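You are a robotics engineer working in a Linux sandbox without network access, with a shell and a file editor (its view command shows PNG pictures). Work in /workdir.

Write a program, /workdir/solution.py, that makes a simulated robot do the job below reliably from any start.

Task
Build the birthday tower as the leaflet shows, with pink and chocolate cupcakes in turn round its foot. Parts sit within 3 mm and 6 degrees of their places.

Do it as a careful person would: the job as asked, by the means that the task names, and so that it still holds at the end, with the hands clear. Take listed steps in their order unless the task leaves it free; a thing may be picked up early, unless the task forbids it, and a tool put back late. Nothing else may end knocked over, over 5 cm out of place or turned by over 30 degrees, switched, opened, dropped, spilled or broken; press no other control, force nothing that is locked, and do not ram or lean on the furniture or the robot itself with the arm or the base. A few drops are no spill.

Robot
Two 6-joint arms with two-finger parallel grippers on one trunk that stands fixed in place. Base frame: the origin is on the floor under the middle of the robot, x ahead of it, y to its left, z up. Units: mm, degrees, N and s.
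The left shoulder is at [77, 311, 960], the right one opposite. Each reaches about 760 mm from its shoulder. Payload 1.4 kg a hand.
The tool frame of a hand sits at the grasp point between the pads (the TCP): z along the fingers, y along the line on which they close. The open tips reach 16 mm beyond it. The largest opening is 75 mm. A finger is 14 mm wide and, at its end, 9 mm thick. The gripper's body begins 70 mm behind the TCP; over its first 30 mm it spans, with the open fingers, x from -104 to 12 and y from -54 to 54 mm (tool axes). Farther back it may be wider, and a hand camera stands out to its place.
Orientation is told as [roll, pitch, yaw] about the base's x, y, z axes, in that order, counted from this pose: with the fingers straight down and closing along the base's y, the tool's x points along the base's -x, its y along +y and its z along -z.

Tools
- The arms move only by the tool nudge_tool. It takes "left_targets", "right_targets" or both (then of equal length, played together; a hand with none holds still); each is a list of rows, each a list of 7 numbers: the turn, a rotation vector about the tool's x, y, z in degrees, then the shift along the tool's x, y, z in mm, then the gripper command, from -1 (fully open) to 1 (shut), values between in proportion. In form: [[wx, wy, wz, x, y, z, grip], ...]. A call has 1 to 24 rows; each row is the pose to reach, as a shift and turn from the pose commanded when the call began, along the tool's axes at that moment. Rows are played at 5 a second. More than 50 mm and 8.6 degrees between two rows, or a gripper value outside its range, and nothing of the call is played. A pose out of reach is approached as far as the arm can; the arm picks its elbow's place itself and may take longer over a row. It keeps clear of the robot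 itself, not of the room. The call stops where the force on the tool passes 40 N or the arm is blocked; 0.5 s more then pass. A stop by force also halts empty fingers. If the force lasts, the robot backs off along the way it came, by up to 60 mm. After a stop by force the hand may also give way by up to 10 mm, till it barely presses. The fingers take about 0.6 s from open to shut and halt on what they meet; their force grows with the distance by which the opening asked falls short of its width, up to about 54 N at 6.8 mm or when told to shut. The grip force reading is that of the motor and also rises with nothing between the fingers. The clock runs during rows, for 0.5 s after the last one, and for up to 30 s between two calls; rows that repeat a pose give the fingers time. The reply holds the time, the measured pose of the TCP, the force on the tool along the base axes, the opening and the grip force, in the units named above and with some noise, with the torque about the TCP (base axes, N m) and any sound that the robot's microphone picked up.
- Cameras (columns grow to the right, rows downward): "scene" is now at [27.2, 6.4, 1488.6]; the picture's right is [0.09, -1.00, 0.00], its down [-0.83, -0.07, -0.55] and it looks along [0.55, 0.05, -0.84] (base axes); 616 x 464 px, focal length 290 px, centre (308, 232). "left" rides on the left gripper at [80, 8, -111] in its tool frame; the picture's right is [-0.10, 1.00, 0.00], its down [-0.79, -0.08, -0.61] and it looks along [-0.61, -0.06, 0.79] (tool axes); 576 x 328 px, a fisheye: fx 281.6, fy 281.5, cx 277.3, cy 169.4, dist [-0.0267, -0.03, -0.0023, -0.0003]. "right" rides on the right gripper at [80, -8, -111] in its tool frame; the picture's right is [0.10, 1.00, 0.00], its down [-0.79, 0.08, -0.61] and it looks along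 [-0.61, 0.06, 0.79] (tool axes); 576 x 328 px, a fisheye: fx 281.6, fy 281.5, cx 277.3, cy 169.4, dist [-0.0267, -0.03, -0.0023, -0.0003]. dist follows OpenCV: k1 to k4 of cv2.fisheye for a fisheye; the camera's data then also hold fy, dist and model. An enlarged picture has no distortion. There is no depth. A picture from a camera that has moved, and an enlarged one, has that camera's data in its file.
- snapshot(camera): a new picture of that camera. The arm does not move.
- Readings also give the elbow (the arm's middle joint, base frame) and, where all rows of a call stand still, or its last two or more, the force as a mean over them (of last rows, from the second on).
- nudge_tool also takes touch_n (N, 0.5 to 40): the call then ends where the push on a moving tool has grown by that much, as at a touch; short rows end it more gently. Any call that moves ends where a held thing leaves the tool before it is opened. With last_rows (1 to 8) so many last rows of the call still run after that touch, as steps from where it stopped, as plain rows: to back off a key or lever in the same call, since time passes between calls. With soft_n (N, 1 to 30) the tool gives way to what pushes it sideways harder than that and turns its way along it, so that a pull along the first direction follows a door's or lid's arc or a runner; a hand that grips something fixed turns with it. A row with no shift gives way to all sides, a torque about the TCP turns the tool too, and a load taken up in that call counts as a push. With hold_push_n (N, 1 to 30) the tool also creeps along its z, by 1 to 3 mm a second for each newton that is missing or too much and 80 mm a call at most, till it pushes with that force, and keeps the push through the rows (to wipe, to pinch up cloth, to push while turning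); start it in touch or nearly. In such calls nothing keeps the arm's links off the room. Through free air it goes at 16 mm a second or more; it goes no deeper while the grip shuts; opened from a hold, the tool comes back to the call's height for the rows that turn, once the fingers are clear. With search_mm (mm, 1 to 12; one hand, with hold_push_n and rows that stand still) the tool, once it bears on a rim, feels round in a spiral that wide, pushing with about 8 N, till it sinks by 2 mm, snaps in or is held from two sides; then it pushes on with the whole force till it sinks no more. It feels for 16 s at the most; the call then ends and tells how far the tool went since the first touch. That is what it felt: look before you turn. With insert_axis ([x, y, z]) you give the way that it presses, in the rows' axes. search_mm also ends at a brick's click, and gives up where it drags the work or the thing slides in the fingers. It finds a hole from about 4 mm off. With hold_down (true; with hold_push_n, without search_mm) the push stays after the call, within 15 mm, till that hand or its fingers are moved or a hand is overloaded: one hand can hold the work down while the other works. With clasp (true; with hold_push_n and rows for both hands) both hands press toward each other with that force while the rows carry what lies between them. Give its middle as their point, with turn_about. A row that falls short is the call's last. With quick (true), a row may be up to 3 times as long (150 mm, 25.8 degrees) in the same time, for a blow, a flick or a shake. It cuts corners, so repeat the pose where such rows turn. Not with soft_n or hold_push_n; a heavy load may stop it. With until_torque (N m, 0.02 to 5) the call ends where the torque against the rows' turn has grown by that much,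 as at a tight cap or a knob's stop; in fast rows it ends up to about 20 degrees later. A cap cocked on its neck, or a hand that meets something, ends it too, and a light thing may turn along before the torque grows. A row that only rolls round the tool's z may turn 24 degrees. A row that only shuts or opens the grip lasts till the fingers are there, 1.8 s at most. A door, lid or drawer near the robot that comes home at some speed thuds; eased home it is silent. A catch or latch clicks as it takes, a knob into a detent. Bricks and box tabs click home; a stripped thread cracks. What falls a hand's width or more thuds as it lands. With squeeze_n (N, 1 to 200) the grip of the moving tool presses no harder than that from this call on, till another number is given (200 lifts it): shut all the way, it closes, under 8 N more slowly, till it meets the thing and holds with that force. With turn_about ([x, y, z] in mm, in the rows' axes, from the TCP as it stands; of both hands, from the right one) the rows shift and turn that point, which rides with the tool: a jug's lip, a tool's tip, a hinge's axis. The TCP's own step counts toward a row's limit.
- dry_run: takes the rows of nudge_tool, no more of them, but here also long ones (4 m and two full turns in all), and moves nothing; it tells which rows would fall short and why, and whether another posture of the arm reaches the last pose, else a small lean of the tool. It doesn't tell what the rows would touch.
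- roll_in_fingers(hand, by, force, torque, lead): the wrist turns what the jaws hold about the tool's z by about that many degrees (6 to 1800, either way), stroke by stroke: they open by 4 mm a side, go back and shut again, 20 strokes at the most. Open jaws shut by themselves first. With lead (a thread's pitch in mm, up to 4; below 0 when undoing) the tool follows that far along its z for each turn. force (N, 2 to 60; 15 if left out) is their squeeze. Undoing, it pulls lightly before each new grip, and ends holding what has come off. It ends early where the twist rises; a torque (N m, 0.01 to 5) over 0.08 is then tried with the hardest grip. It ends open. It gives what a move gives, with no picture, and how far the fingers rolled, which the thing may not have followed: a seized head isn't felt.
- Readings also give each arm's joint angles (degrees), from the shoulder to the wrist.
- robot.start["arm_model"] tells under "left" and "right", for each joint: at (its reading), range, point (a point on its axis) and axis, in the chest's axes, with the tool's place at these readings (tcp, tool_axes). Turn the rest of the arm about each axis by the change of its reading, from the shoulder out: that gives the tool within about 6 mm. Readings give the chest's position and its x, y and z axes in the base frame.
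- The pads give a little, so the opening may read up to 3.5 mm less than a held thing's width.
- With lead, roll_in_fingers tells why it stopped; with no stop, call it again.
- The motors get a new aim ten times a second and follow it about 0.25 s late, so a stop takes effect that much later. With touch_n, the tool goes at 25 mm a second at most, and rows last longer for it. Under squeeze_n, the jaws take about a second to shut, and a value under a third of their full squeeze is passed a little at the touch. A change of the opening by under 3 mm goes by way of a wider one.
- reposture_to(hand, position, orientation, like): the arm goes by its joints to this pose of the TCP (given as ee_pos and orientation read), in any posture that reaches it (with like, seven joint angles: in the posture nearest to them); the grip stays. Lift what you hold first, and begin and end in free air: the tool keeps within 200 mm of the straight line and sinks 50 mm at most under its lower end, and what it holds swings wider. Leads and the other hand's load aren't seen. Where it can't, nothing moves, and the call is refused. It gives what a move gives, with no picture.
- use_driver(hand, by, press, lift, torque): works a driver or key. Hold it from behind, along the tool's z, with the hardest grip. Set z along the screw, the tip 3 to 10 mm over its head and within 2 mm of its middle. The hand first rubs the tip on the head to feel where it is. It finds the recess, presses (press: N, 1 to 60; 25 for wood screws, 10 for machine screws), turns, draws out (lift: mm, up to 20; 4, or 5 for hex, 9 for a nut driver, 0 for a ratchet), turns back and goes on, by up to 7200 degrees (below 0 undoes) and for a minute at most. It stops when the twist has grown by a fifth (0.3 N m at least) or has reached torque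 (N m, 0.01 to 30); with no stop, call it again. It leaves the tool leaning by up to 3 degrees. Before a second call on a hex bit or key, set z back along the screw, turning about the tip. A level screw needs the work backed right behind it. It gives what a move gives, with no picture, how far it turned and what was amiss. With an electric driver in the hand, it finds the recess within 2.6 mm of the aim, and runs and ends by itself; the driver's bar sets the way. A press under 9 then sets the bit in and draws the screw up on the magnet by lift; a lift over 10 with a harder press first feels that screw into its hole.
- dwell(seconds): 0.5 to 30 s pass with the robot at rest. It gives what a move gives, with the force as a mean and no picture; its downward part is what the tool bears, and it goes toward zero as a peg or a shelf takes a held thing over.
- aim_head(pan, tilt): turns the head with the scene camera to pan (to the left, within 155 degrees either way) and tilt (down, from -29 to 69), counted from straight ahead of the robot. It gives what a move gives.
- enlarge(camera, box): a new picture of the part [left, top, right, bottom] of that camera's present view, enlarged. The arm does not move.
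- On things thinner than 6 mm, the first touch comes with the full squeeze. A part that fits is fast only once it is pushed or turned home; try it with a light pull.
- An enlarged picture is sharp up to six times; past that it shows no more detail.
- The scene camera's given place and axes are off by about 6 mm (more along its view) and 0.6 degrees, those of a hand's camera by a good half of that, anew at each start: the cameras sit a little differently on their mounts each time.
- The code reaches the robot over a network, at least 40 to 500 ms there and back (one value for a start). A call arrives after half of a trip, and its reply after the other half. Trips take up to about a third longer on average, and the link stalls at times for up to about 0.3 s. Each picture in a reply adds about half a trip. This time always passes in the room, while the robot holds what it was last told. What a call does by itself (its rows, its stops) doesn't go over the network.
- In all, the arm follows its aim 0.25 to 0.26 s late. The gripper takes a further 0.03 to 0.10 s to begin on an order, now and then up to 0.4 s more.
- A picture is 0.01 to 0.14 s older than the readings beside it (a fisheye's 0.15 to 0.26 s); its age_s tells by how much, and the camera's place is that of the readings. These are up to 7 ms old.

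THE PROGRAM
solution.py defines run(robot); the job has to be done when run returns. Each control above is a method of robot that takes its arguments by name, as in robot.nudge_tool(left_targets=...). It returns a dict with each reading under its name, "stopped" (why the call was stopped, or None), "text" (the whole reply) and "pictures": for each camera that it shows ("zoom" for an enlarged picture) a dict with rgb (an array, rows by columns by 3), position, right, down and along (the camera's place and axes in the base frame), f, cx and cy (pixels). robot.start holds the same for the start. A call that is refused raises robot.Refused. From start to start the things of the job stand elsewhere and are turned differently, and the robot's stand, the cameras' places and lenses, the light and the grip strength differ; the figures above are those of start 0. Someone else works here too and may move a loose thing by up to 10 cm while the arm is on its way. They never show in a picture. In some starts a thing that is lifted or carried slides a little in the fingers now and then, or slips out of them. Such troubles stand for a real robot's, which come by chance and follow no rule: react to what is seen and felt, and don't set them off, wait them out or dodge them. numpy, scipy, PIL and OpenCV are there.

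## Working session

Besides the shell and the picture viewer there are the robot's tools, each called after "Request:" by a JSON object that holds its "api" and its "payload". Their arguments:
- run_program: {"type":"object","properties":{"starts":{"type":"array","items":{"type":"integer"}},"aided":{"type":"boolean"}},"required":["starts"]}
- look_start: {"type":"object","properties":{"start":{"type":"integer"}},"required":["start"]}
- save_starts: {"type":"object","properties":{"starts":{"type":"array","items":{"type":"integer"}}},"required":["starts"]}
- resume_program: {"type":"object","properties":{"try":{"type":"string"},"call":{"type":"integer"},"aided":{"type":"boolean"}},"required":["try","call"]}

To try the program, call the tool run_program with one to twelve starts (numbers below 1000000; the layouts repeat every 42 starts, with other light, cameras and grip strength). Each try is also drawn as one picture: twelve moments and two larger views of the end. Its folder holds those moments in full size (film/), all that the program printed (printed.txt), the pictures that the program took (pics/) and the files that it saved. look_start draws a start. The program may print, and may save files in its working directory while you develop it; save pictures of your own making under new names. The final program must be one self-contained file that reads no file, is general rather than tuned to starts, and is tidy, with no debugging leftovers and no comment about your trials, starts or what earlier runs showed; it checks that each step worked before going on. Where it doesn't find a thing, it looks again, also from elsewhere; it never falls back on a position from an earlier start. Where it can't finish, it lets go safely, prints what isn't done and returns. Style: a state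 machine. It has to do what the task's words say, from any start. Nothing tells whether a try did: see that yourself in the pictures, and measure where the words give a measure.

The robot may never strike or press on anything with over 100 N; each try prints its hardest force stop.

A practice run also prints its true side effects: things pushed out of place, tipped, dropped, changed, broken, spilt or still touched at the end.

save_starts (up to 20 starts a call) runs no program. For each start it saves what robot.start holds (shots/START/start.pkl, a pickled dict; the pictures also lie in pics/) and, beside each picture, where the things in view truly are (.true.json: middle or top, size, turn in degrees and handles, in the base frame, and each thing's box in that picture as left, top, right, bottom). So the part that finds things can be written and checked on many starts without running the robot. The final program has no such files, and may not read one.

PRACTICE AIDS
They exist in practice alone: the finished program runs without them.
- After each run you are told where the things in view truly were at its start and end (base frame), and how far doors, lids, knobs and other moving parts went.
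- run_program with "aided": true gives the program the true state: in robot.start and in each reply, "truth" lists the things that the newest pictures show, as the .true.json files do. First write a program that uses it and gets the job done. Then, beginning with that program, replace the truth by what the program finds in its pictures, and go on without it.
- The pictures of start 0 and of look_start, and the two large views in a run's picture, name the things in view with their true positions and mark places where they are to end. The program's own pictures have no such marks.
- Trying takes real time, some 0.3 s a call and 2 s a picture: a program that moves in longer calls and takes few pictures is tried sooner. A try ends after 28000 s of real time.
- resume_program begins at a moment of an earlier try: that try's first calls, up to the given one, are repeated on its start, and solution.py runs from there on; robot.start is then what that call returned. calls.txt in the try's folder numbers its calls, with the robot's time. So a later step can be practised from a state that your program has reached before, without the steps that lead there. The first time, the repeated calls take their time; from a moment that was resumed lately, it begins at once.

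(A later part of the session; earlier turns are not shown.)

```bash
cd /workdir; wc -l src/*.py; grep -n "squeeze" -r src/*.py; cat build.py
```

```text
   172 src/a_geom.py
   186 src/b_view.py
    74 src/base0.py
   292 src/c_models.py
   307 src/d_robot.py
   106 src/e_find.py
   292 src/f_space.py
   777 src/g_job.py
    18 src/x_cal.py
    94 src/x_dev.py
    60 src/x_exp1.py
    14 src/x_exp2.py
    42 src/x_fric.py
    25 src/x_poll.py
     6 src/x_skip.py
    39 src/x_sq.py
    16 src/x_t.py
  2520 total
src/c_models.py:163:    """A part's model in the frame of the tool that holds it, narrowed by the squeeze of the fingers."""
src/c_models.py:221:    squeeze: float = 200.0
src/c_models.py:273:              rest=DECK, seats=PEGS, plunge=PEG_HEIGHT, waist=66, width=18, squeeze=30, pitch=30,
src/c_models.py:288:              rest=DECK, seats=ROSETTES + UP * ROSETTE_HEIGHT, plunge=17, waist=40, width=8, squeeze=20, pitch=32,
src/d_robot.py:259:    def set_gap(self, gap, squeeze=200):
src/d_robot.py:261:        self.play_rows([self.command] * 2, squeeze_n=squeeze)
src/d_robot.py:270:            self.set_gap(0, kind.squeeze)
src/x_dev.py:77:    self.set_gap(k.width+10);self.robot.dwell(seconds=0.5);self.set_gap(k.gaps[0] if k.soft else 0,k.squeeze)
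src/x_sq.py:28:                    if np.ndim(g):arm.grip=float(1-2*g[-1]/75);arm.play_rows([[0]*6+[float(1-2*x/75)] for x in g],squeeze_n=sq)
import glob,re,ast,collections,builtins
t=''.join(open(f).read() for f in sorted(glob.glob('src/[a-k]_*.py')))
t=re.sub(r'(?m)^\s*?[ ]*(note|mark)\(.*\)\n',lambda m:'\n'*(len(m.group(0))-len(m.group(0).lstrip('\n'))),t)
for a,b in [('def run(self, state=None):','def run(self):'),('state, most, idle = state or self.survey, 0, 0','state, most, idle = self.survey, 0, 0')]:
    assert a in t,a;t=t.replace(a,b)
t=t.rstrip('\n')+'\n'
open('solution.py','w').write(t);tree=ast.parse(t)
loads=collections.Counter();stores=set()
for n in ast.walk(tree):
    if isinstance(n,ast.Name):(loads.update([n.id]) if isinstance(n.ctx,ast.Load) else stores.add(n.id))
    if isinstance(n,ast.Attribute):(loads.update([n.attr]) if isinstance(n.ctx,ast.Load) else stores.add(n.attr))
    if isinstance(n,(ast.FunctionDef,ast.ClassDef)):stores.add(n.name)
    if isinstance(n,ast.alias):stores.add((n.asname or n.name).split('.')[0])
print('unused',sorted(s for s in stores if not loads[s] and not s.startswith('_')))
defined=stores|set(dir(builtins))|{a.arg for n in ast.walk(tree) if isinstance(n,ast.arguments) for a in n.args+n.kwonlyargs+[x for x in(n.vararg,n.kwarg) if x]}|{n.name for n in ast.walk(tree) if isinstance(n,ast.ExceptHandler)}
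print('undefined',{n.id for n in ast.walk(tree) if isinstance(n,ast.Name) and n.id not in defined})
for f in ast.walk(tree):
    if isinstance(f,ast.FunctionDef):
        l={n.id for n in ast.walk(f) if isinstance(n,ast.Name) and isinstance(n.ctx,ast.Load)}
        s={n.id for n in ast.walk(f) if isinstance(n,ast.Name) and isinstance(n.ctx,ast.Store)}|{a.arg for a in f.args.args}
        if s-l-{'_','self'}:print('unused in',f.name,s-l-{'_','self'})
print(len(t.split('\n')),'lines; longest',max(map(len,t.split('\n'))),'; over 125:',sum(len(l)>125 for l in t.split('\n')))
```

```bash
cd /workdir; cat src/d_robot.py
```

```text
# ---------------------------------------------------------------- cameras and arms

class Setback(Exception):
    """A step didn't work as planned; it may be tried again."""


class Gauge:
    """A Kalman filter over the errors of the joints, shoulders and camera mounts, and the stand's place."""

    JOINTS = {'left': slice(0, 6), 'right': slice(18, 24)}
    SHOULDERS = {'left': slice(6, 12), 'right': slice(24, 30)}
    MOUNTS = {'left': slice(12, 18), 'right': slice(30, 36), 'scene': slice(36, 42)}
    STAND = slice(42, 45)
    JOINT_SCATTER = 0.08

    def __init__(self):
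        arm = [1.5, 1.5, 1.5, 3, 3, 3] + [5, 4, 3, 0.4, 0.7, 0.01] + [2.2, 2.2, 6, 0.3, 0.3, 0.3]
        self.spread = np.diag(np.square(arm + arm + [5, 5, 9, 0.6, 0.6, 0.6] + [100, 100, 45]))
        self.state = np.zeros(len(self.spread))

    def stand(self, state=None):
        x, y, yaw = (self.state if state is None else state)[self.STAND]
        return upright(x, y, DECK, yaw)

    def shift_stand(self, pose, doubt):
        self.state[self.STAND] = [*pose.p[:2], pose.yaw]
        self.spread[self.STAND, self.STAND] += np.eye(3) * doubt ** 2

    def learn(self, misfit, information, joints=None):
        """Takes in one sighting; misfit(state) is the step from the expected pose to the seen one."""
        state = self.state
        for _ in range(3):
            miss = misfit(state)
            slope = np.array([miss - misfit(state + d) for d in np.eye(len(state)) * 1e-3]).T / 1e-3
            noise = np.linalg.inv(information + np.eye(6) * 1e-4) + np.diag([0.2] * 3 + [0.05] * 3) ** 2
            if joints:
                noise += slope[:, joints] @ slope[:, joints].T * self.JOINT_SCATTER ** 2
            gain = self.spread @ slope.T @ np.linalg.inv(slope @ self.spread @ slope.T + noise)
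            state = self.state + gain @ (miss + slope @ (state - self.state))
        self.state, self.spread = state, self.spread - gain @ slope @ self.spread
        if joints:
            self.spread[joints, joints] += np.eye(6) * 0.02 ** 2


class Camera:
    NARROWEST = 110     # pixels that an enlarged picture spans at the least

    def __init__(self, robot, gauge, name, picture):
        self.robot, self.gauge, self.name = robot, gauge, name
        self.lens, self.cast = picture, colour_cast(picture)
        self.mount = camera_pose(picture)

    def eye(self, state=None):
        errors = (self.gauge.state if state is None else state)[Gauge.MOUNTS[self.name]]
        return self.mount @ Pose().moved(errors)

    def look(self, centres, radius):
        """An enlarged view of the balls of this radius round the given points."""
        points = np.reshape(centres, (-1, 1, 3)) + radius * np.r_[np.eye(3), -np.eye(3)]
        pixels = to_pixels(self.lens, self.eye().inv() @ points.reshape(-1, 3))
        frame = np.array(self.lens['rgb'].shape[1::-1])
        low, high = np.clip([pixels.min(0), pixels.max(0)], 0, frame)
        size = np.minimum(np.clip((high - low).max(), self.NARROWEST, 420), frame)
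        corner = np.clip((low + high - size) / 2, 0, frame - size)
        reply = self.robot.enlarge(camera=self.name, box=[int(v) for v in (*corner, *(corner + size))])
        return View(reply['pictures']['zoom'], self.eye(), self.cast)

    def panorama(self):
        """The whole table in one sharp view, stitched from enlargements of evened brightness."""
        tile = np.array(self.lens['rgb'].shape[1::-1]) // 4
        corner = (to_pixels(self.lens, self.eye().inv() @ [480, -30, TABLE + 30]) - tile * [1.5, 1]).astype(int)
        boxes = [np.r_[corner + tile * [i, j], corner + tile * [i + 1, j + 1]] for j in range(2) for i in range(3)]
        pictures = [self.robot.enlarge(camera=self.name, box=box.tolist())['pictures']['zoom'] for box in boxes]
        tiles = [picture['rgb'].astype(np.float32) + 1 for picture in pictures]
        for k in (0, 2, 3, 4, 5):
            seam = tiles[k - 3][-1] / tiles[k][0] if k > 2 else tiles[1][:, -(k > 0)] / tiles[k][:, -(k == 0)]
            tiles[k] *= np.median(seam)
        rgb = np.vstack([np.hstack(tiles[:3]), np.hstack(tiles[3:])])
        return View({**pictures[0], 'rgb': rgb}, self.eye(), self.cast)

    def learn_stand(self, sighting):
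        seen = sighting.outline.view.pose.inv() @ sighting.pose
        self.gauge.learn(lambda state: self.gauge.stand(state).step_to(self.eye(state) @ seen),
                         sighting.information, Gauge.JOINTS.get(self.name))


class Arm(Camera):
    """An arm with its camera. Poses are true ones: joint errors and friction are made up for."""

    FRICTION = np.array([0.24, 0.72, 0.62, 0.5, 0.45, 0.33])    # degrees that a moving joint trails
    BACKLASH = np.array([0.13, 0.05, 0.05, 0.07, 0.03, 0.07])
    GIVE = np.degrees(1e-3 / np.array([80.0, 80, 80, 10, 10, 10]))    # degrees per N mm
    OPENING = 75.0
    TOUCH = 0.25    # the least grip force that tells of something between the fingers
    NARROWEST = 300

    def __init__(self, robot, gauge, name):
        super().__init__(robot, gauge, name, robot.start['pictures'][name])
        self.kinematics = Kinematics(robot.start['arm_model'][name], np.array(robot.start['chest position']))
        self.base = self.kinematics.base
        self.motors, self.play, self.sag, self.friction = None, np.zeros(6), np.zeros(6), self.FRICTION
        self.grip, self.load, self.calibrated = -1.0, None, False
        self.shunned = []       # poses at which something went wrong
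        self.read(robot.start)
        self.command = self.reading
        self.mount = self.reading.inv() @ self.mount

    def read(self, reply):
        turn = Rotation.from_euler('xyz', reply[self.name + '_orientation'], degrees=True).as_matrix()
        self.reading = Pose(reply[self.name + '_ee_pos'], turn @ FINGERS_DOWN)
        self.gap, self.force = reply[self.name + '_finger_gap'], reply[self.name + '_grasp_force']
        motors = self.kinematics.joints(self.reading)
        if self.motors is not None:
            self.play = np.clip(self.play + motors - self.motors, -self.BACKLASH, self.BACKLASH)
        self.motors = motors

    def joints(self, state=None):
        return self.motors - self.play + (self.gauge.state if state is None else state)[Gauge.JOINTS[self.name]]

    def shoulder(self, state=None):
        """The slight displacement of the whole arm."""
        errors = (self.gauge.state if state is None else state)[Gauge.SHOULDERS[self.name]]
        return Pose(self.base).moved(errors) @ Pose(-self.base)

    def solve(self, p, R):
        back = self.shoulder().inv()
        return self.kinematics.solve(back @ p, back.R @ R)

    @property
    def pose(self):
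        return self.shoulder() @ self.kinematics.tool(self.joints())

    def eye(self, state=None):
        return self.shoulder(state) @ self.kinematics.tool(self.joints(state)) @ super().eye(state)

    def look(self, centres, radius):
        view = super().look(centres, radius)
        for side in (-1, 1):
            view.cover(self.pose @ ((FINGER_HULL + [0, self.gap / 2, 0]) * [1, side, 1]))
        return view

    def learn_fingers(self):
        """Finds where the camera sits from the open fingertips; False if they don't stand out."""
        model, tool = fingers_model(self.gap), self.pose
        view = super().look(tool @ [[0, -40, 10], [0, 40, 10]], 18)
        outline = Outline(view, model, tool)
        shifts = (grid(9, 1) + UP * np.arange(-18, 19, 3)[:, None, None]).reshape(-1, 3) @ view.pose.R.T
        guess = tool + shifts[outline.match(tool @ outline.points + shifts[:, None], 3).argmax()]
        sighting = Sighting(view, model, guess, [5, 5, 9, 0.3, 0.3, 0.3], (6, 4, 3), tool)
        if sighting.share < 0.6:
            return False
        seen = view.pose.inv() @ sighting.pose
        self.gauge.learn(lambda state: tool.step_to(tool @ Camera.eye(self, state) @ seen), sighting.information)
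        return True

    def droop(self, joints):
        """How far the joints must be led to bear the carried load, which is (weight, place in the tool)."""
        if self.load is None:
            return np.zeros(6)
        tool, points, axes = self.kinematics.chain(joints)
        return self.GIVE * (np.cross(axes, tool @ self.load[1] - points) @ UP) * self.load[0]

    def send(self, aims):
        """Plays a list of commanded joint angles, in rows short enough for the robot."""
        poses, last = [], self.command
        for aim in aims:
            step = last.step_to(self.kinematics.tool(aim))
            count = int(max(norm(step[:3]) / 48, norm(step[3:]) / 8.3)) + 1
            poses += [last.moved(step * (k + 1) / count) for k in range(count)]
            last = poses[-1]
        for first in range(0, len(poses), 24):
            batch = poses[first:first + 24]
            for _ in range(3):
                trouble = self.play_rows(batch)
                # The robot may take a light grip for lost while the fingers still feel the part.
                if not (trouble and 'left the tool' in trouble and self.cradles()):
                    break
                batch = batch[np.argmin([norm(self.command.step_to(pose)) for pose in batch]):]
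            if trouble:
                raise Setback(f'the {self.name} arm was held up: {trouble}')

    def play_rows(self, poses, **options):
        """Commands these poses in one call; returns what kept the arm from following, if anything did."""
        moves, self.command = [self.command.inv() @ pose for pose in poses], poses[-1]
        rows = [[*map(float, rotvec(m.R).round(4)), *map(float, m.p.round(4)), float(self.grip)] for m in moves]
        reply = self.robot.nudge_tool(**{self.name + '_targets': rows}, **options)
        self.read(reply)
        miss = self.kinematics.tool(self.motors + self.droop(self.motors)).step_to(self.command)
        trouble = reply['stopped'] or (norm(miss[:3]) > 45 or norm(miss[3:]) > 12) and 'out of reach'
        if trouble:
            note('trouble', trouble, miss, len(rows), self.gap, self.force)
            self.sag = np.zeros(6)
        if reply['stopped'] or 'out of reach' in reply['text']:
            self.command = self.reading
        return trouble

    def follow(self, path, free=True):
        """Runs through true joint angles, leading each joint by its friction the way it moves."""
        start = self.joints()
        anchor, way, aims = start.copy(), np.zeros(6), []
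        short = np.abs(np.subtract(path, start)).max(0) < 1.5
        self.friction = np.where(short, self.friction, (2 * self.friction + self.FRICTION) / 3)
        for index, joints in enumerate(path):
            ahead = path[min(index + 1, len(path) - 1)]
            moving = abs(ahead - anchor) > 0.06
            way[moving], anchor[moving] = np.sign(ahead - anchor)[moving], ahead[moving]
            lead = self.sag + self.droop(joints)
            if not index:
                aims.append(self.motors + lead + 0.8 * self.friction * way)
            travel = joints - start - self.play + (self.BACKLASH + self.friction) * way
            aims.append(self.motors + lead + travel * abs(way))
        self.send(aims)
        if free:
            due = aims[-1] - lead - self.friction * way
            if abs(way * (due - self.motors)).max() > 0.6:
                note('lagging', way * (due - self.motors))
                self.wait()
            lag = abs(way) * (due - self.motors)
            self.sag += np.where(short, 0.3, 0.5) * lag
            self.friction = np.clip(self.friction + 0.3 * short * lag * way, 0.3 * self.FRICTION, 1.5 * self.FRICTION)

    def move(self, *goals, speed=180.0, free=True):
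        """Goes through these poses in straight, eased moves."""
        path, start = [], self.pose
        for goal in goals:
            step = start.step_to(goal)
            seconds = max(norm(step[:3]) / speed, norm(step[3:]) / 28)
            if seconds > 0.004 or goal is goals[-1]:
                ticks = np.linspace(0, 1, int(5 * seconds) + 3)[1:]
                joints, room = self.solve(*between(start, goal, ticks ** 2 * (3 - 2 * ticks)))
                if room.min() < -8:
                    raise Setback(f'the {self.name} arm cannot reach there')
                path, start = path + list(joints), goal
        self.follow(path, free)

    def settle(self, goal, point=ORIGIN, tolerance=0.8):
        """Brings a point of the tool to its goal, moving the few joints that do it most surely."""
        goal, weights = self.shoulder().inv() @ goal, np.array([1, 1, 0.6, 0.7, 0.7, 0.4])
        for patience in 1.12 ** np.arange(10):
            joints = self.joints()
            tool, points, axes = self.kinematics.chain(joints)
            miss = weights * np.r_[goal @ point - tool @ point, tool.step_to(goal)[3:]]
            if norm(miss[:3]) < tolerance * patience and norm(miss[3:]) < patience:
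                return
            slope = weights[:, None] * np.c_[np.radians(np.cross(axes, tool @ point - points)), axes].T
            scatter = np.full(6, 0.1)
            scatter[2] = 0.12 / np.sin(np.radians(np.clip(joints[2] - Kinematics.STRAIGHT, 15, 90))) ** 2
            options = []
            for subset in range(1, 64):
                used = slope * (subset >> np.arange(6) & 1)
                turn = np.linalg.lstsq(used, miss, rcond=None)[0]
                cost = ((miss - used @ turn) ** 2).sum() + ((scatter * used) ** 2).sum() + 0.05 * turn @ turn
                options.append((cost, turn))
            turn = min(options, key=lambda option: option[0])[1]
            count = int(abs(turn).max() / 0.5) + 2
            self.follow(joints + turn * np.arange(1, count + 1)[:, None] / count)
        raise Setback(f'the {self.name} hand does not come to rest in its place')

    def set_gap(self, gap, squeeze=200):
        self.grip = 1 - 2 * gap / self.OPENING
        self.play_rows([self.command] * 2, squeeze_n=squeeze)

    def wait(self):
        """Gives the arm and its fingers time to come to rest."""
        self.read(self.robot.dwell(seconds=1))

    def close_on(self, kind):
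        """Grips a hard part by force, a soft one by an opening so little short of its width that it isn't crushed."""
        if not kind.soft:
            self.set_gap(0, kind.squeeze)
            return
        for gap in (kind.gaps[0] + 0.6, kind.gaps[0]):
            self.set_gap(gap)
            gaps, forces = [], []
            while len(gaps) < 4 or np.ptp(gaps[-4:]) > 0.3 and len(gaps) < 14:
                self.wait()
                gaps.append(self.gap)
                forces.append(self.force)
            note('cradle', np.array(gaps), np.mean(forces[-4:]))
            if np.mean(forces[-4:]) > 2 * self.TOUCH:
                return

    def cradles(self):
        """Whether the half open fingers bear on something; so small a force is read again before it is doubted."""
        for _ in range(6):
            if self.grip < 1 and self.force < self.TOUCH:
                note('weak', self.gap, self.force)
                self.wait()
        return self.grip < 1 and self.force >= self.TOUCH

    def grips(self, kind):
        """Whether the fingers have a part of this kind between them."""
        return self.cradles() if kind.soft else -3.5 < self.gap - kind.width < 3

    def relax(self):
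        """Stops pushing on whatever the hand bears against."""
        self.send([self.motors + self.sag + self.droop(self.joints())])

    def rehome(self, pose):
        """Goes to a pose in free air by an absolute command, from which later rows are counted."""
        joints = self.kinematics.joints(pose)
        angles = Rotation.from_matrix(pose.R @ FINGERS_DOWN).as_euler('xyz', degrees=True)
        self.read(self.robot.reposture_to(hand=self.name, position=pose.p.tolist(), orientation=angles.tolist(),
                                          like=np.insert(joints, 2, 0).tolist()))
        self.command, self.sag = pose, np.zeros(6)
```

```bash
cd /workdir; cat src/c_models.py
```

```text
# ---------------------------------------------------------------- the things

TABLE = 740.0
DECK = 762.0            # top of the stand, and of the rack
STAND_RADIUS = 127.2
RINGS = 98.0 * radial(np.arange(8) * 45)        # odd ones are in line with the pegs
PEGS = 45.25 * radial(45 + np.arange(4) * 90)
PEG_HEIGHT = 16.0
PILLAR_HEIGHT = 95.0
PLATE_RADIUS, PLATE_THICKNESS = 74.9, 4.3
CAKE_WEIGHT = 3.5
RISER = 785.0           # where the cake's plate rests at first
COUNTER = 900.0         # top of the higher table on the left
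ROSETTES = 28.2 * radial(45 + np.arange(4) * 90)
ROSETTE_HEIGHT = 67.0
PINK_ICING = [(18.4, 33.3), (17, 40.8), (9.8, 48.7)]        # (radius, height) of the swirls
CHOCOLATE_ICING = [(20.8, 28.7), (16.5, 41), (8.2, 49.6)]
ORIGIN = np.zeros(3)


def arc(style, centre, radius, height, angles):
    """A level circle's edge at the given bearings; inward is toward its middle."""
    out = radial(angles).reshape(-1, 3)
    return style, centre + out * radius + UP * height, np.cross(UP, out), -out


def flanks(style, eye, centre, lower, upper, count):
    """Both side edges of a cone that runs between two (radius, height) pairs."""
    (r0, z0), (r1, z1) = lower, upper
    sight = eye - centre
    facing = (r0 + (r1 - r0) * (sight[2] - z0) / (z1 - z0)) / max(norm(sight[:2]), 1)
    out = radial(bearing(sight) + np.degrees(np.arccos(np.clip(facing, -1, 1))) * np.repeat([-1, 1], count))
    share = np.tile((np.arange(count) + 0.5) / count, 2)[:, None]
    along = out * (r1 - r0) + UP * (z1 - z0)
    return style, centre + out * r0 + UP * z0 + along * share, along / norm(along[0]), -out


def facing(eye, half, count):
    """Bearings on the side of a circle that is turned to the eye."""
    return bearing(eye) + np.linspace(-half, half, count)


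def band(style, eye, radius, height, inward, count, half=55):
    """The near side of a level circle, as an edge whose inward is up (+1) or down (-1)."""
    _, points, along, _ = arc(style, ORIGIN, radius, height, facing(eye, half, count))
    return style, points, along, np.tile(UP * inward, (count, 1))


def silhouette(style, eye, profile, angles):
    """The outline of a rounded solid given by (radius, height) circles; angle 0 is its top."""
    radii, heights = np.array(profile, float).T
    side, a = np.cross(UP, radial(bearing(eye))), np.radians(angles)[:, None]
    points = UP * heights.mean() + 0 * a
    for _ in range(2):
        sight = (eye - points) / norm(eye - points, axis=1)[:, None]
        top = np.cross(sight, side)
        out = top * np.cos(a) + np.cross(top, sight) * np.sin(a)
        best = (norm(out[:, :2], axis=1)[:, None] * radii + out[:, 2:] * heights).argmax(1)
        points = radial(bearing(out)) * radii[best, None] + UP * heights[best, None]
    return style, points, np.cross(out, sight), -out


def stand_model(eye):
    lit = 'light', 1, 'cool', 0
    angles = np.arange(0, 360, 3.0)
    toward = radial(angles) @ eye
    edges = [arc(('blue', 1, 'blue', 0), ORIGIN, STAND_RADIUS, -0.3, angles[toward < 118]),
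             arc(('blue', 1, 'blue', 0), ORIGIN, STAND_RADIUS, -2.3, angles[toward > 132])]
    angles = np.arange(0, 360, 10.0)
    for ring in RINGS:
        toward = radial(angles) @ (eye - ring)
        edges += [arc(lit, ring, 24.0, 5.2, angles[toward - 23 > 0.3 * eye[2]]),
                  arc(lit, ring, 19.3, 0.0, angles[18 - toward > 0.3 * eye[2]])]
    for peg in PEGS:
        edges += [flanks(('light', -1, 'cool', 0), eye, peg, (4.3, 1), (4.3, 11.5), 7),
                  arc(lit, peg, 2.35, PEG_HEIGHT, bearing(eye - peg) + np.linspace(-80, 80, 7))]
    return edges


def pillar_model(eye):
    side = 'yellow', 1, 'any', 0.4
    edges = [flanks(side, eye, ORIGIN, (9, 14), (9, 82), 14),
             flanks(side, eye, ORIGIN, (10.4, 0.5), (10.4, 6), 2),
             flanks(side, eye, ORIGIN, (10.4, 89), (10.4, 94), 2)]
    for height, outward in ((0, -1), (PILLAR_HEIGHT, 1)):
        if (eye[2] - height) * outward > 0.15 * norm(eye):
            edges += [arc(('light', 0, 'any', 0.2), ORIGIN, 10.45, height, facing(eye, 165, 18)),
                      arc(('light', -1, 'any', 0.2), ORIGIN, 6.0, height, facing(eye, 120, 9))]
        else:
            edges.append(band(('yellow', 1, 'warm', 0.25), eye, 10.45, height, -outward, 12))
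    return edges


def candle_model(eye):
    stripe, holder = ('blue', 1, 'blue', 0.15), ('yellow', -1, 'white', 0.25)
    heights = 9.0 + 7.0 * np.arange(8) + 0.34 * (-1) ** np.arange(8)
    edges = [flanks(('blue', 1, 'cool', 0.2), eye, ORIGIN, (3.7, low), (3.7, low + 5.5), 3) for low in heights[::2]]
    edges += [band(stripe, eye, 3.7, heights[k], (-1) ** k, 5) for k in range(7)]
    return edges + [flanks(holder, eye, ORIGIN, (7.1, 2), (7.1, 8), 3),
                    band(('light', 0, 'any', 0.25), eye, 7.05, 0, 1, 5)]


def wrapper(style, eye, count):
    return [flanks(style, eye, ORIGIN, (17.9, 1), (22.8, 21.5), count), band(style, eye, 17.3, 0, 1, 2 * count)]


def pink_model(eye):
    return wrapper(('blue', 0, 'any', 0.6), eye, 4) + [
        band(('blue', -1, 'warm', 0.35), eye, 22.9, 23.1, 1, 26, 95),
        silhouette(('rosy', 1, 'pink', 1.3), eye, PINK_ICING, np.arange(0, 360, 13.0))]


def chocolate_model(eye):
    return wrapper(('light', -1, 'dark', 0.45), eye, 6) + [
        band(('light', 1, 'dark', 0.5), eye, 22.8, 24.0, 1, 8),
        silhouette(('light', -1, 'dark', 1.0), eye, [(22.9, 23.5), *CHOCOLATE_ICING], np.arange(-100, 101, 8.0))]


def toppled_model(wrapper_style, icing_style, icing):
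    """A cupcake as it shows from any side: the outline round all its circles, and its foot where that is seen."""
    circles = np.concatenate([radius * radial(np.arange(0, 360, 10)) + UP * height
                              for radius, height in [(17.3, 0), (22.9, 23.3), *icing]])

    def model(eye):
        seen = (circles - eye) @ swing((UP * 25 - eye) / norm(UP * 25 - eye)).T
        flat = seen[:, :2] / seen[:, 2:]
        corners = cv2.convexHull(flat.astype(np.float32), returnPoints=False).ravel()
        corners = np.r_[corners, corners[0]]
        way = np.r_[0, norm(np.diff(flat[corners], axis=0), axis=1).cumsum()]
        points = np.stack([np.interp(np.linspace(0, way[-1], 60, False), way, axis) for axis in circles[corners].T], 1)
        along = np.roll(points, -1, 0) - np.roll(points, 1, 0)
        edge = points, along / norm(along, axis=1)[:, None], (UP * 25 - points) / 25
        edges = [(style, *(array[chosen] for array in edge))
                 for style, chosen in ((wrapper_style, points[:, 2] < 24), (icing_style, points[:, 2] > 32))]
        if eye[2] < -0.2 * norm(eye):
            edges.append(arc(('light', 0, 'any', 0.5), ORIGIN, 17.3, 0, facing(eye, 60, 10)))
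        return edges
    return model


def cake_model(eye):
    rim, half = ('light', 0, 'any', 0.2), np.degrees(np.arccos(PLATE_RADIUS / norm(eye[:2]).clip(80)))
    far = bearing(eye) + np.linspace(half, 360 - half, 50)
    edges = [band(rim, eye, PLATE_RADIUS, 0, 1, 50, half),
             flanks(('yellow', 1, 'any', 0.3), eye, ORIGIN, (49.6, 20), (49.6, 40), 8)]
    if eye[2] < 0:
        edges += [flanks(('light', -1, 'any', 0.3), eye, peg, (4.3, -1), (4.3, -6), 4) for peg in PEGS]
        edges += [arc(rim, ORIGIN, PLATE_RADIUS, 0, far)]
    else:
        edges += shaded(lambda _: [arc(rim, ORIGIN, PLATE_RADIUS, PLATE_THICKNESS, far)], [0, 0, 56, 5, 62])(eye)
        edges += [band(('rosy', 1, 'pink', 0.8), eye, 53.9, 7.4, 1, 16, 0.9 * half)]
    if eye[2] < 90:
        return edges + [band(rim, eye, PLATE_RADIUS, PLATE_THICKNESS, -1, 50, half),
                        flanks(('light', -1, 'dark', 0.4), eye, ORIGIN, (50.5, 53), (50.2, 58), 4)]
    edges += [silhouette(('light', -1, 'dark', 0.4), eye, [(50.2, 59.5), (48, 62.7)], np.arange(-85, 86, 6.0))]
    for rosette in ROSETTES:
        edges += [arc(('rosy', 1, 'pink', 0.6), rosette, 10.5, 64.4, np.arange(0, 360, 24)),
                  arc(('light', -1, 'any', 0.3), rosette, 3.85, ROSETTE_HEIGHT, np.arange(0, 360, 30))]
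    return edges


def gripped(model, held, squash=1):
    """A part's model in the frame of the tool that holds it, narrowed by the squeeze of the fingers."""
    scale = np.array([1, squash, 1])
    return lambda eye: [(style, (held @ points) * scale, along @ held.R.T, inward @ held.R.T)
                        for style, points, along, inward in model(held.inv() @ (eye / scale))]


def shaded(model, cylinders):
    """A model without the points that upright cylinders (x, y, radius, bottom, top) hide."""
    cylinders = np.reshape(cylinders, (-1, 5))

    def in_sight(eye, points):
        way, offset = (eye - points)[:, None], points[:, None, :2] - cylinders[:, :2]
        ends = np.sort(np.clip((cylinders[:, 3:] - points[:, None, 2:]) / way[..., 2:], 0, 1))
        nearest = -(offset * way[..., :2]).sum(-1) / (way[..., :2] ** 2).sum(-1)
        offset += np.clip(nearest, ends[..., 0], ends[..., 1])[..., None] * way[..., :2]
        return ((norm(offset, axis=-1) > cylinders[:, 2] + 1) | (ends[..., 0] == ends[..., 1])).all(1)

    return lambda eye: [(style, *(array[seen] for array in edge))
                        for style, *edge in model(eye) for seen in [in_sight(eye, edge[0])]]


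def sunk(model):
    """A model without the edge of its foot, which a ring hides."""
    return lambda eye: [edge for edge in model(eye) if edge[1][:, 2].max() > 0]


def fingers_model(gap):
    """The outline of both fingertips in the tool's frame, as the hand's camera sees it."""
    def model(_):
        edges, share = [], np.linspace(0.1, 0.9, 8)[:, None]
        for side in (-1, 1):
            corners = FINGERTIP * [1, side, 1] + [0, side * gap / 2, 0]
            for start, end in zip(corners, corners[1:]):
                points = start + share * (end - start)
                along = np.tile((end - start) / norm(end - start), (len(share), 1))
                edges.append((('light', -1, 'dark', 0), points, along, corners.mean(0) - points))
        return edges
    return model


FINGERTIP = np.array([[-11.0, -0.4, 3.7], [-2.0, -0.2, 14.7], [5.0, 0.3, 16.7], [5.0, 3.7, 16.7], [5.0, 6.5, 0.7]])
FINGER_HULL = np.array([[7, -1, 18], [7, 6, 18], [-7, -1, 18], [7, 35, -48], [-95, -1, -48], [7, -1, -70]])


@dataclass(eq=False)
class Kind:
    """A sort of part, round about its z axis, with its origin where it bears on its seat."""
    name: str
    hand: str
    model: object
    bodies: list            # (radius, bottom, top) of the cylinders that enclose it
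    colour: str
    marks: np.ndarray       # points that show its colour
    rest: float             # the height at which it stands at first
    seats: np.ndarray       # its places on the stand, or on the cake
    plunge: float           # how far it sinks into a seat
    waist: float            # the height at which it is gripped
    width: float
    squeeze: float = 200.0
    press: float = 3.0      # how far beyond its seat the soft arm is sent
    hover: float = 12.0     # how far over the mouth of its seat it pauses
    pitch: float = 0.0      # the lean of the hand that suits it best
    fallen: tuple = ()      # for each way to lie on its side, the tilt of its axis and the height of its origin
    toppled: object = None  # its model when it lies, if the other won't do
    soft: bool = False

    @property
    def lying(self):
        """Its poses on its side, with the middle of its colour over the origin."""
        return [Pose([-(turn @ self.marks.mean(0))[0], 0, height], turn)
                for tilt, height in self.fallen for turn in [rot([0, tilt, 0])]]

    @property
    def seated_model(self):
        return sunk(self.model) if self.soft else self.model

    @property
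    def gaps(self):
        """The opening of the fingers when they hold it, and when they are clear of it."""
        return self.width - 3 * self.soft, self.width + 13

    @property
    def radius(self):
        return max(body[0] for body in self.bodies)

    @property
    def height(self):
        return self.bodies[-1][2]

    @property
    def middle(self):
        return UP * self.height / 2

    @property
    def overhead(self):
        """From its seat to where it pauses."""
        return UP * (self.plunge + self.hover)

    @property
    def lift(self):
        """How far it is raised from its place before it is carried off."""
        return self.height + 8 if self.soft else self.plunge + 12

    def hull(self, pose):
        return pose @ np.concatenate([radius * radial(np.arange(0, 360, 30)) + UP * height
                                      for radius, *ends in self.bodies for height in ends])


ICING = np.r_[9 * radial(np.arange(0, 360, 60)) + UP * 39, [UP * 45]]
PILLAR = Kind('pillar', 'right', pillar_model, [(10.5, 0, PILLAR_HEIGHT)], 'gold', np.outer(np.arange(6, 70, 9), UP),
              rest=DECK, seats=PEGS, plunge=PEG_HEIGHT, waist=66, width=18, squeeze=30, pitch=30,
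              fallen=[(90, 10.45)])
PINK = Kind('pink cupcake', 'left', pink_model, [(19, 0, 9), (23, 9, 31), (18, 31, 43), (11, 43, 51)], 'pink', ICING,
            rest=TABLE + 4, seats=RINGS[::2], plunge=5.2, waist=22, width=45.3, press=1, pitch=25,
            fallen=[(76.6, 16.8), (110, 29.6), (132, 39.7)], soft=True,
            toppled=toppled_model(('blue', 0, 'any', 0.6), ('rosy', 1, 'pink', 1.3), PINK_ICING))
CHOCOLATE = replace(PINK, name='chocolate cupcake', model=chocolate_model, colour='brown',
                    marks=np.r_[ICING, ICING - UP * 15], seats=RINGS[1::2],
                    toppled=toppled_model(('light', -1, 'dark', 0.45), ('light', -1, 'dark', 1.0), CHOCOLATE_ICING))
CAKE = Kind('cake', 'right', cake_model, [(50, -9, 0), (PLATE_RADIUS, 0, 4), (57, 4, 11), (53, 11, 62), (39, 62, 67)],
            'brown', 45 * radial(np.arange(0, 360, 30)) + UP * 60,
            rest=RISER, seats=UP[None] * PILLAR_HEIGHT, plunge=9, waist=2, width=PLATE_THICKNESS, press=6,
            hover=22)
CANDLE = Kind('candle', 'right', candle_model, [(2, -17, 0), (7, 0, 9), (4, 9, 66)],
              'blue', np.outer(np.arange(6, 56, 3.6), UP),
              rest=DECK, seats=ROSETTES + UP * ROSETTE_HEIGHT, plunge=17, waist=40, width=8, squeeze=20, pitch=32,
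              fallen=[(94, 7.7)])
STEPS = [PILLAR, PINK, CHOCOLATE, CAKE, CANDLE]
```

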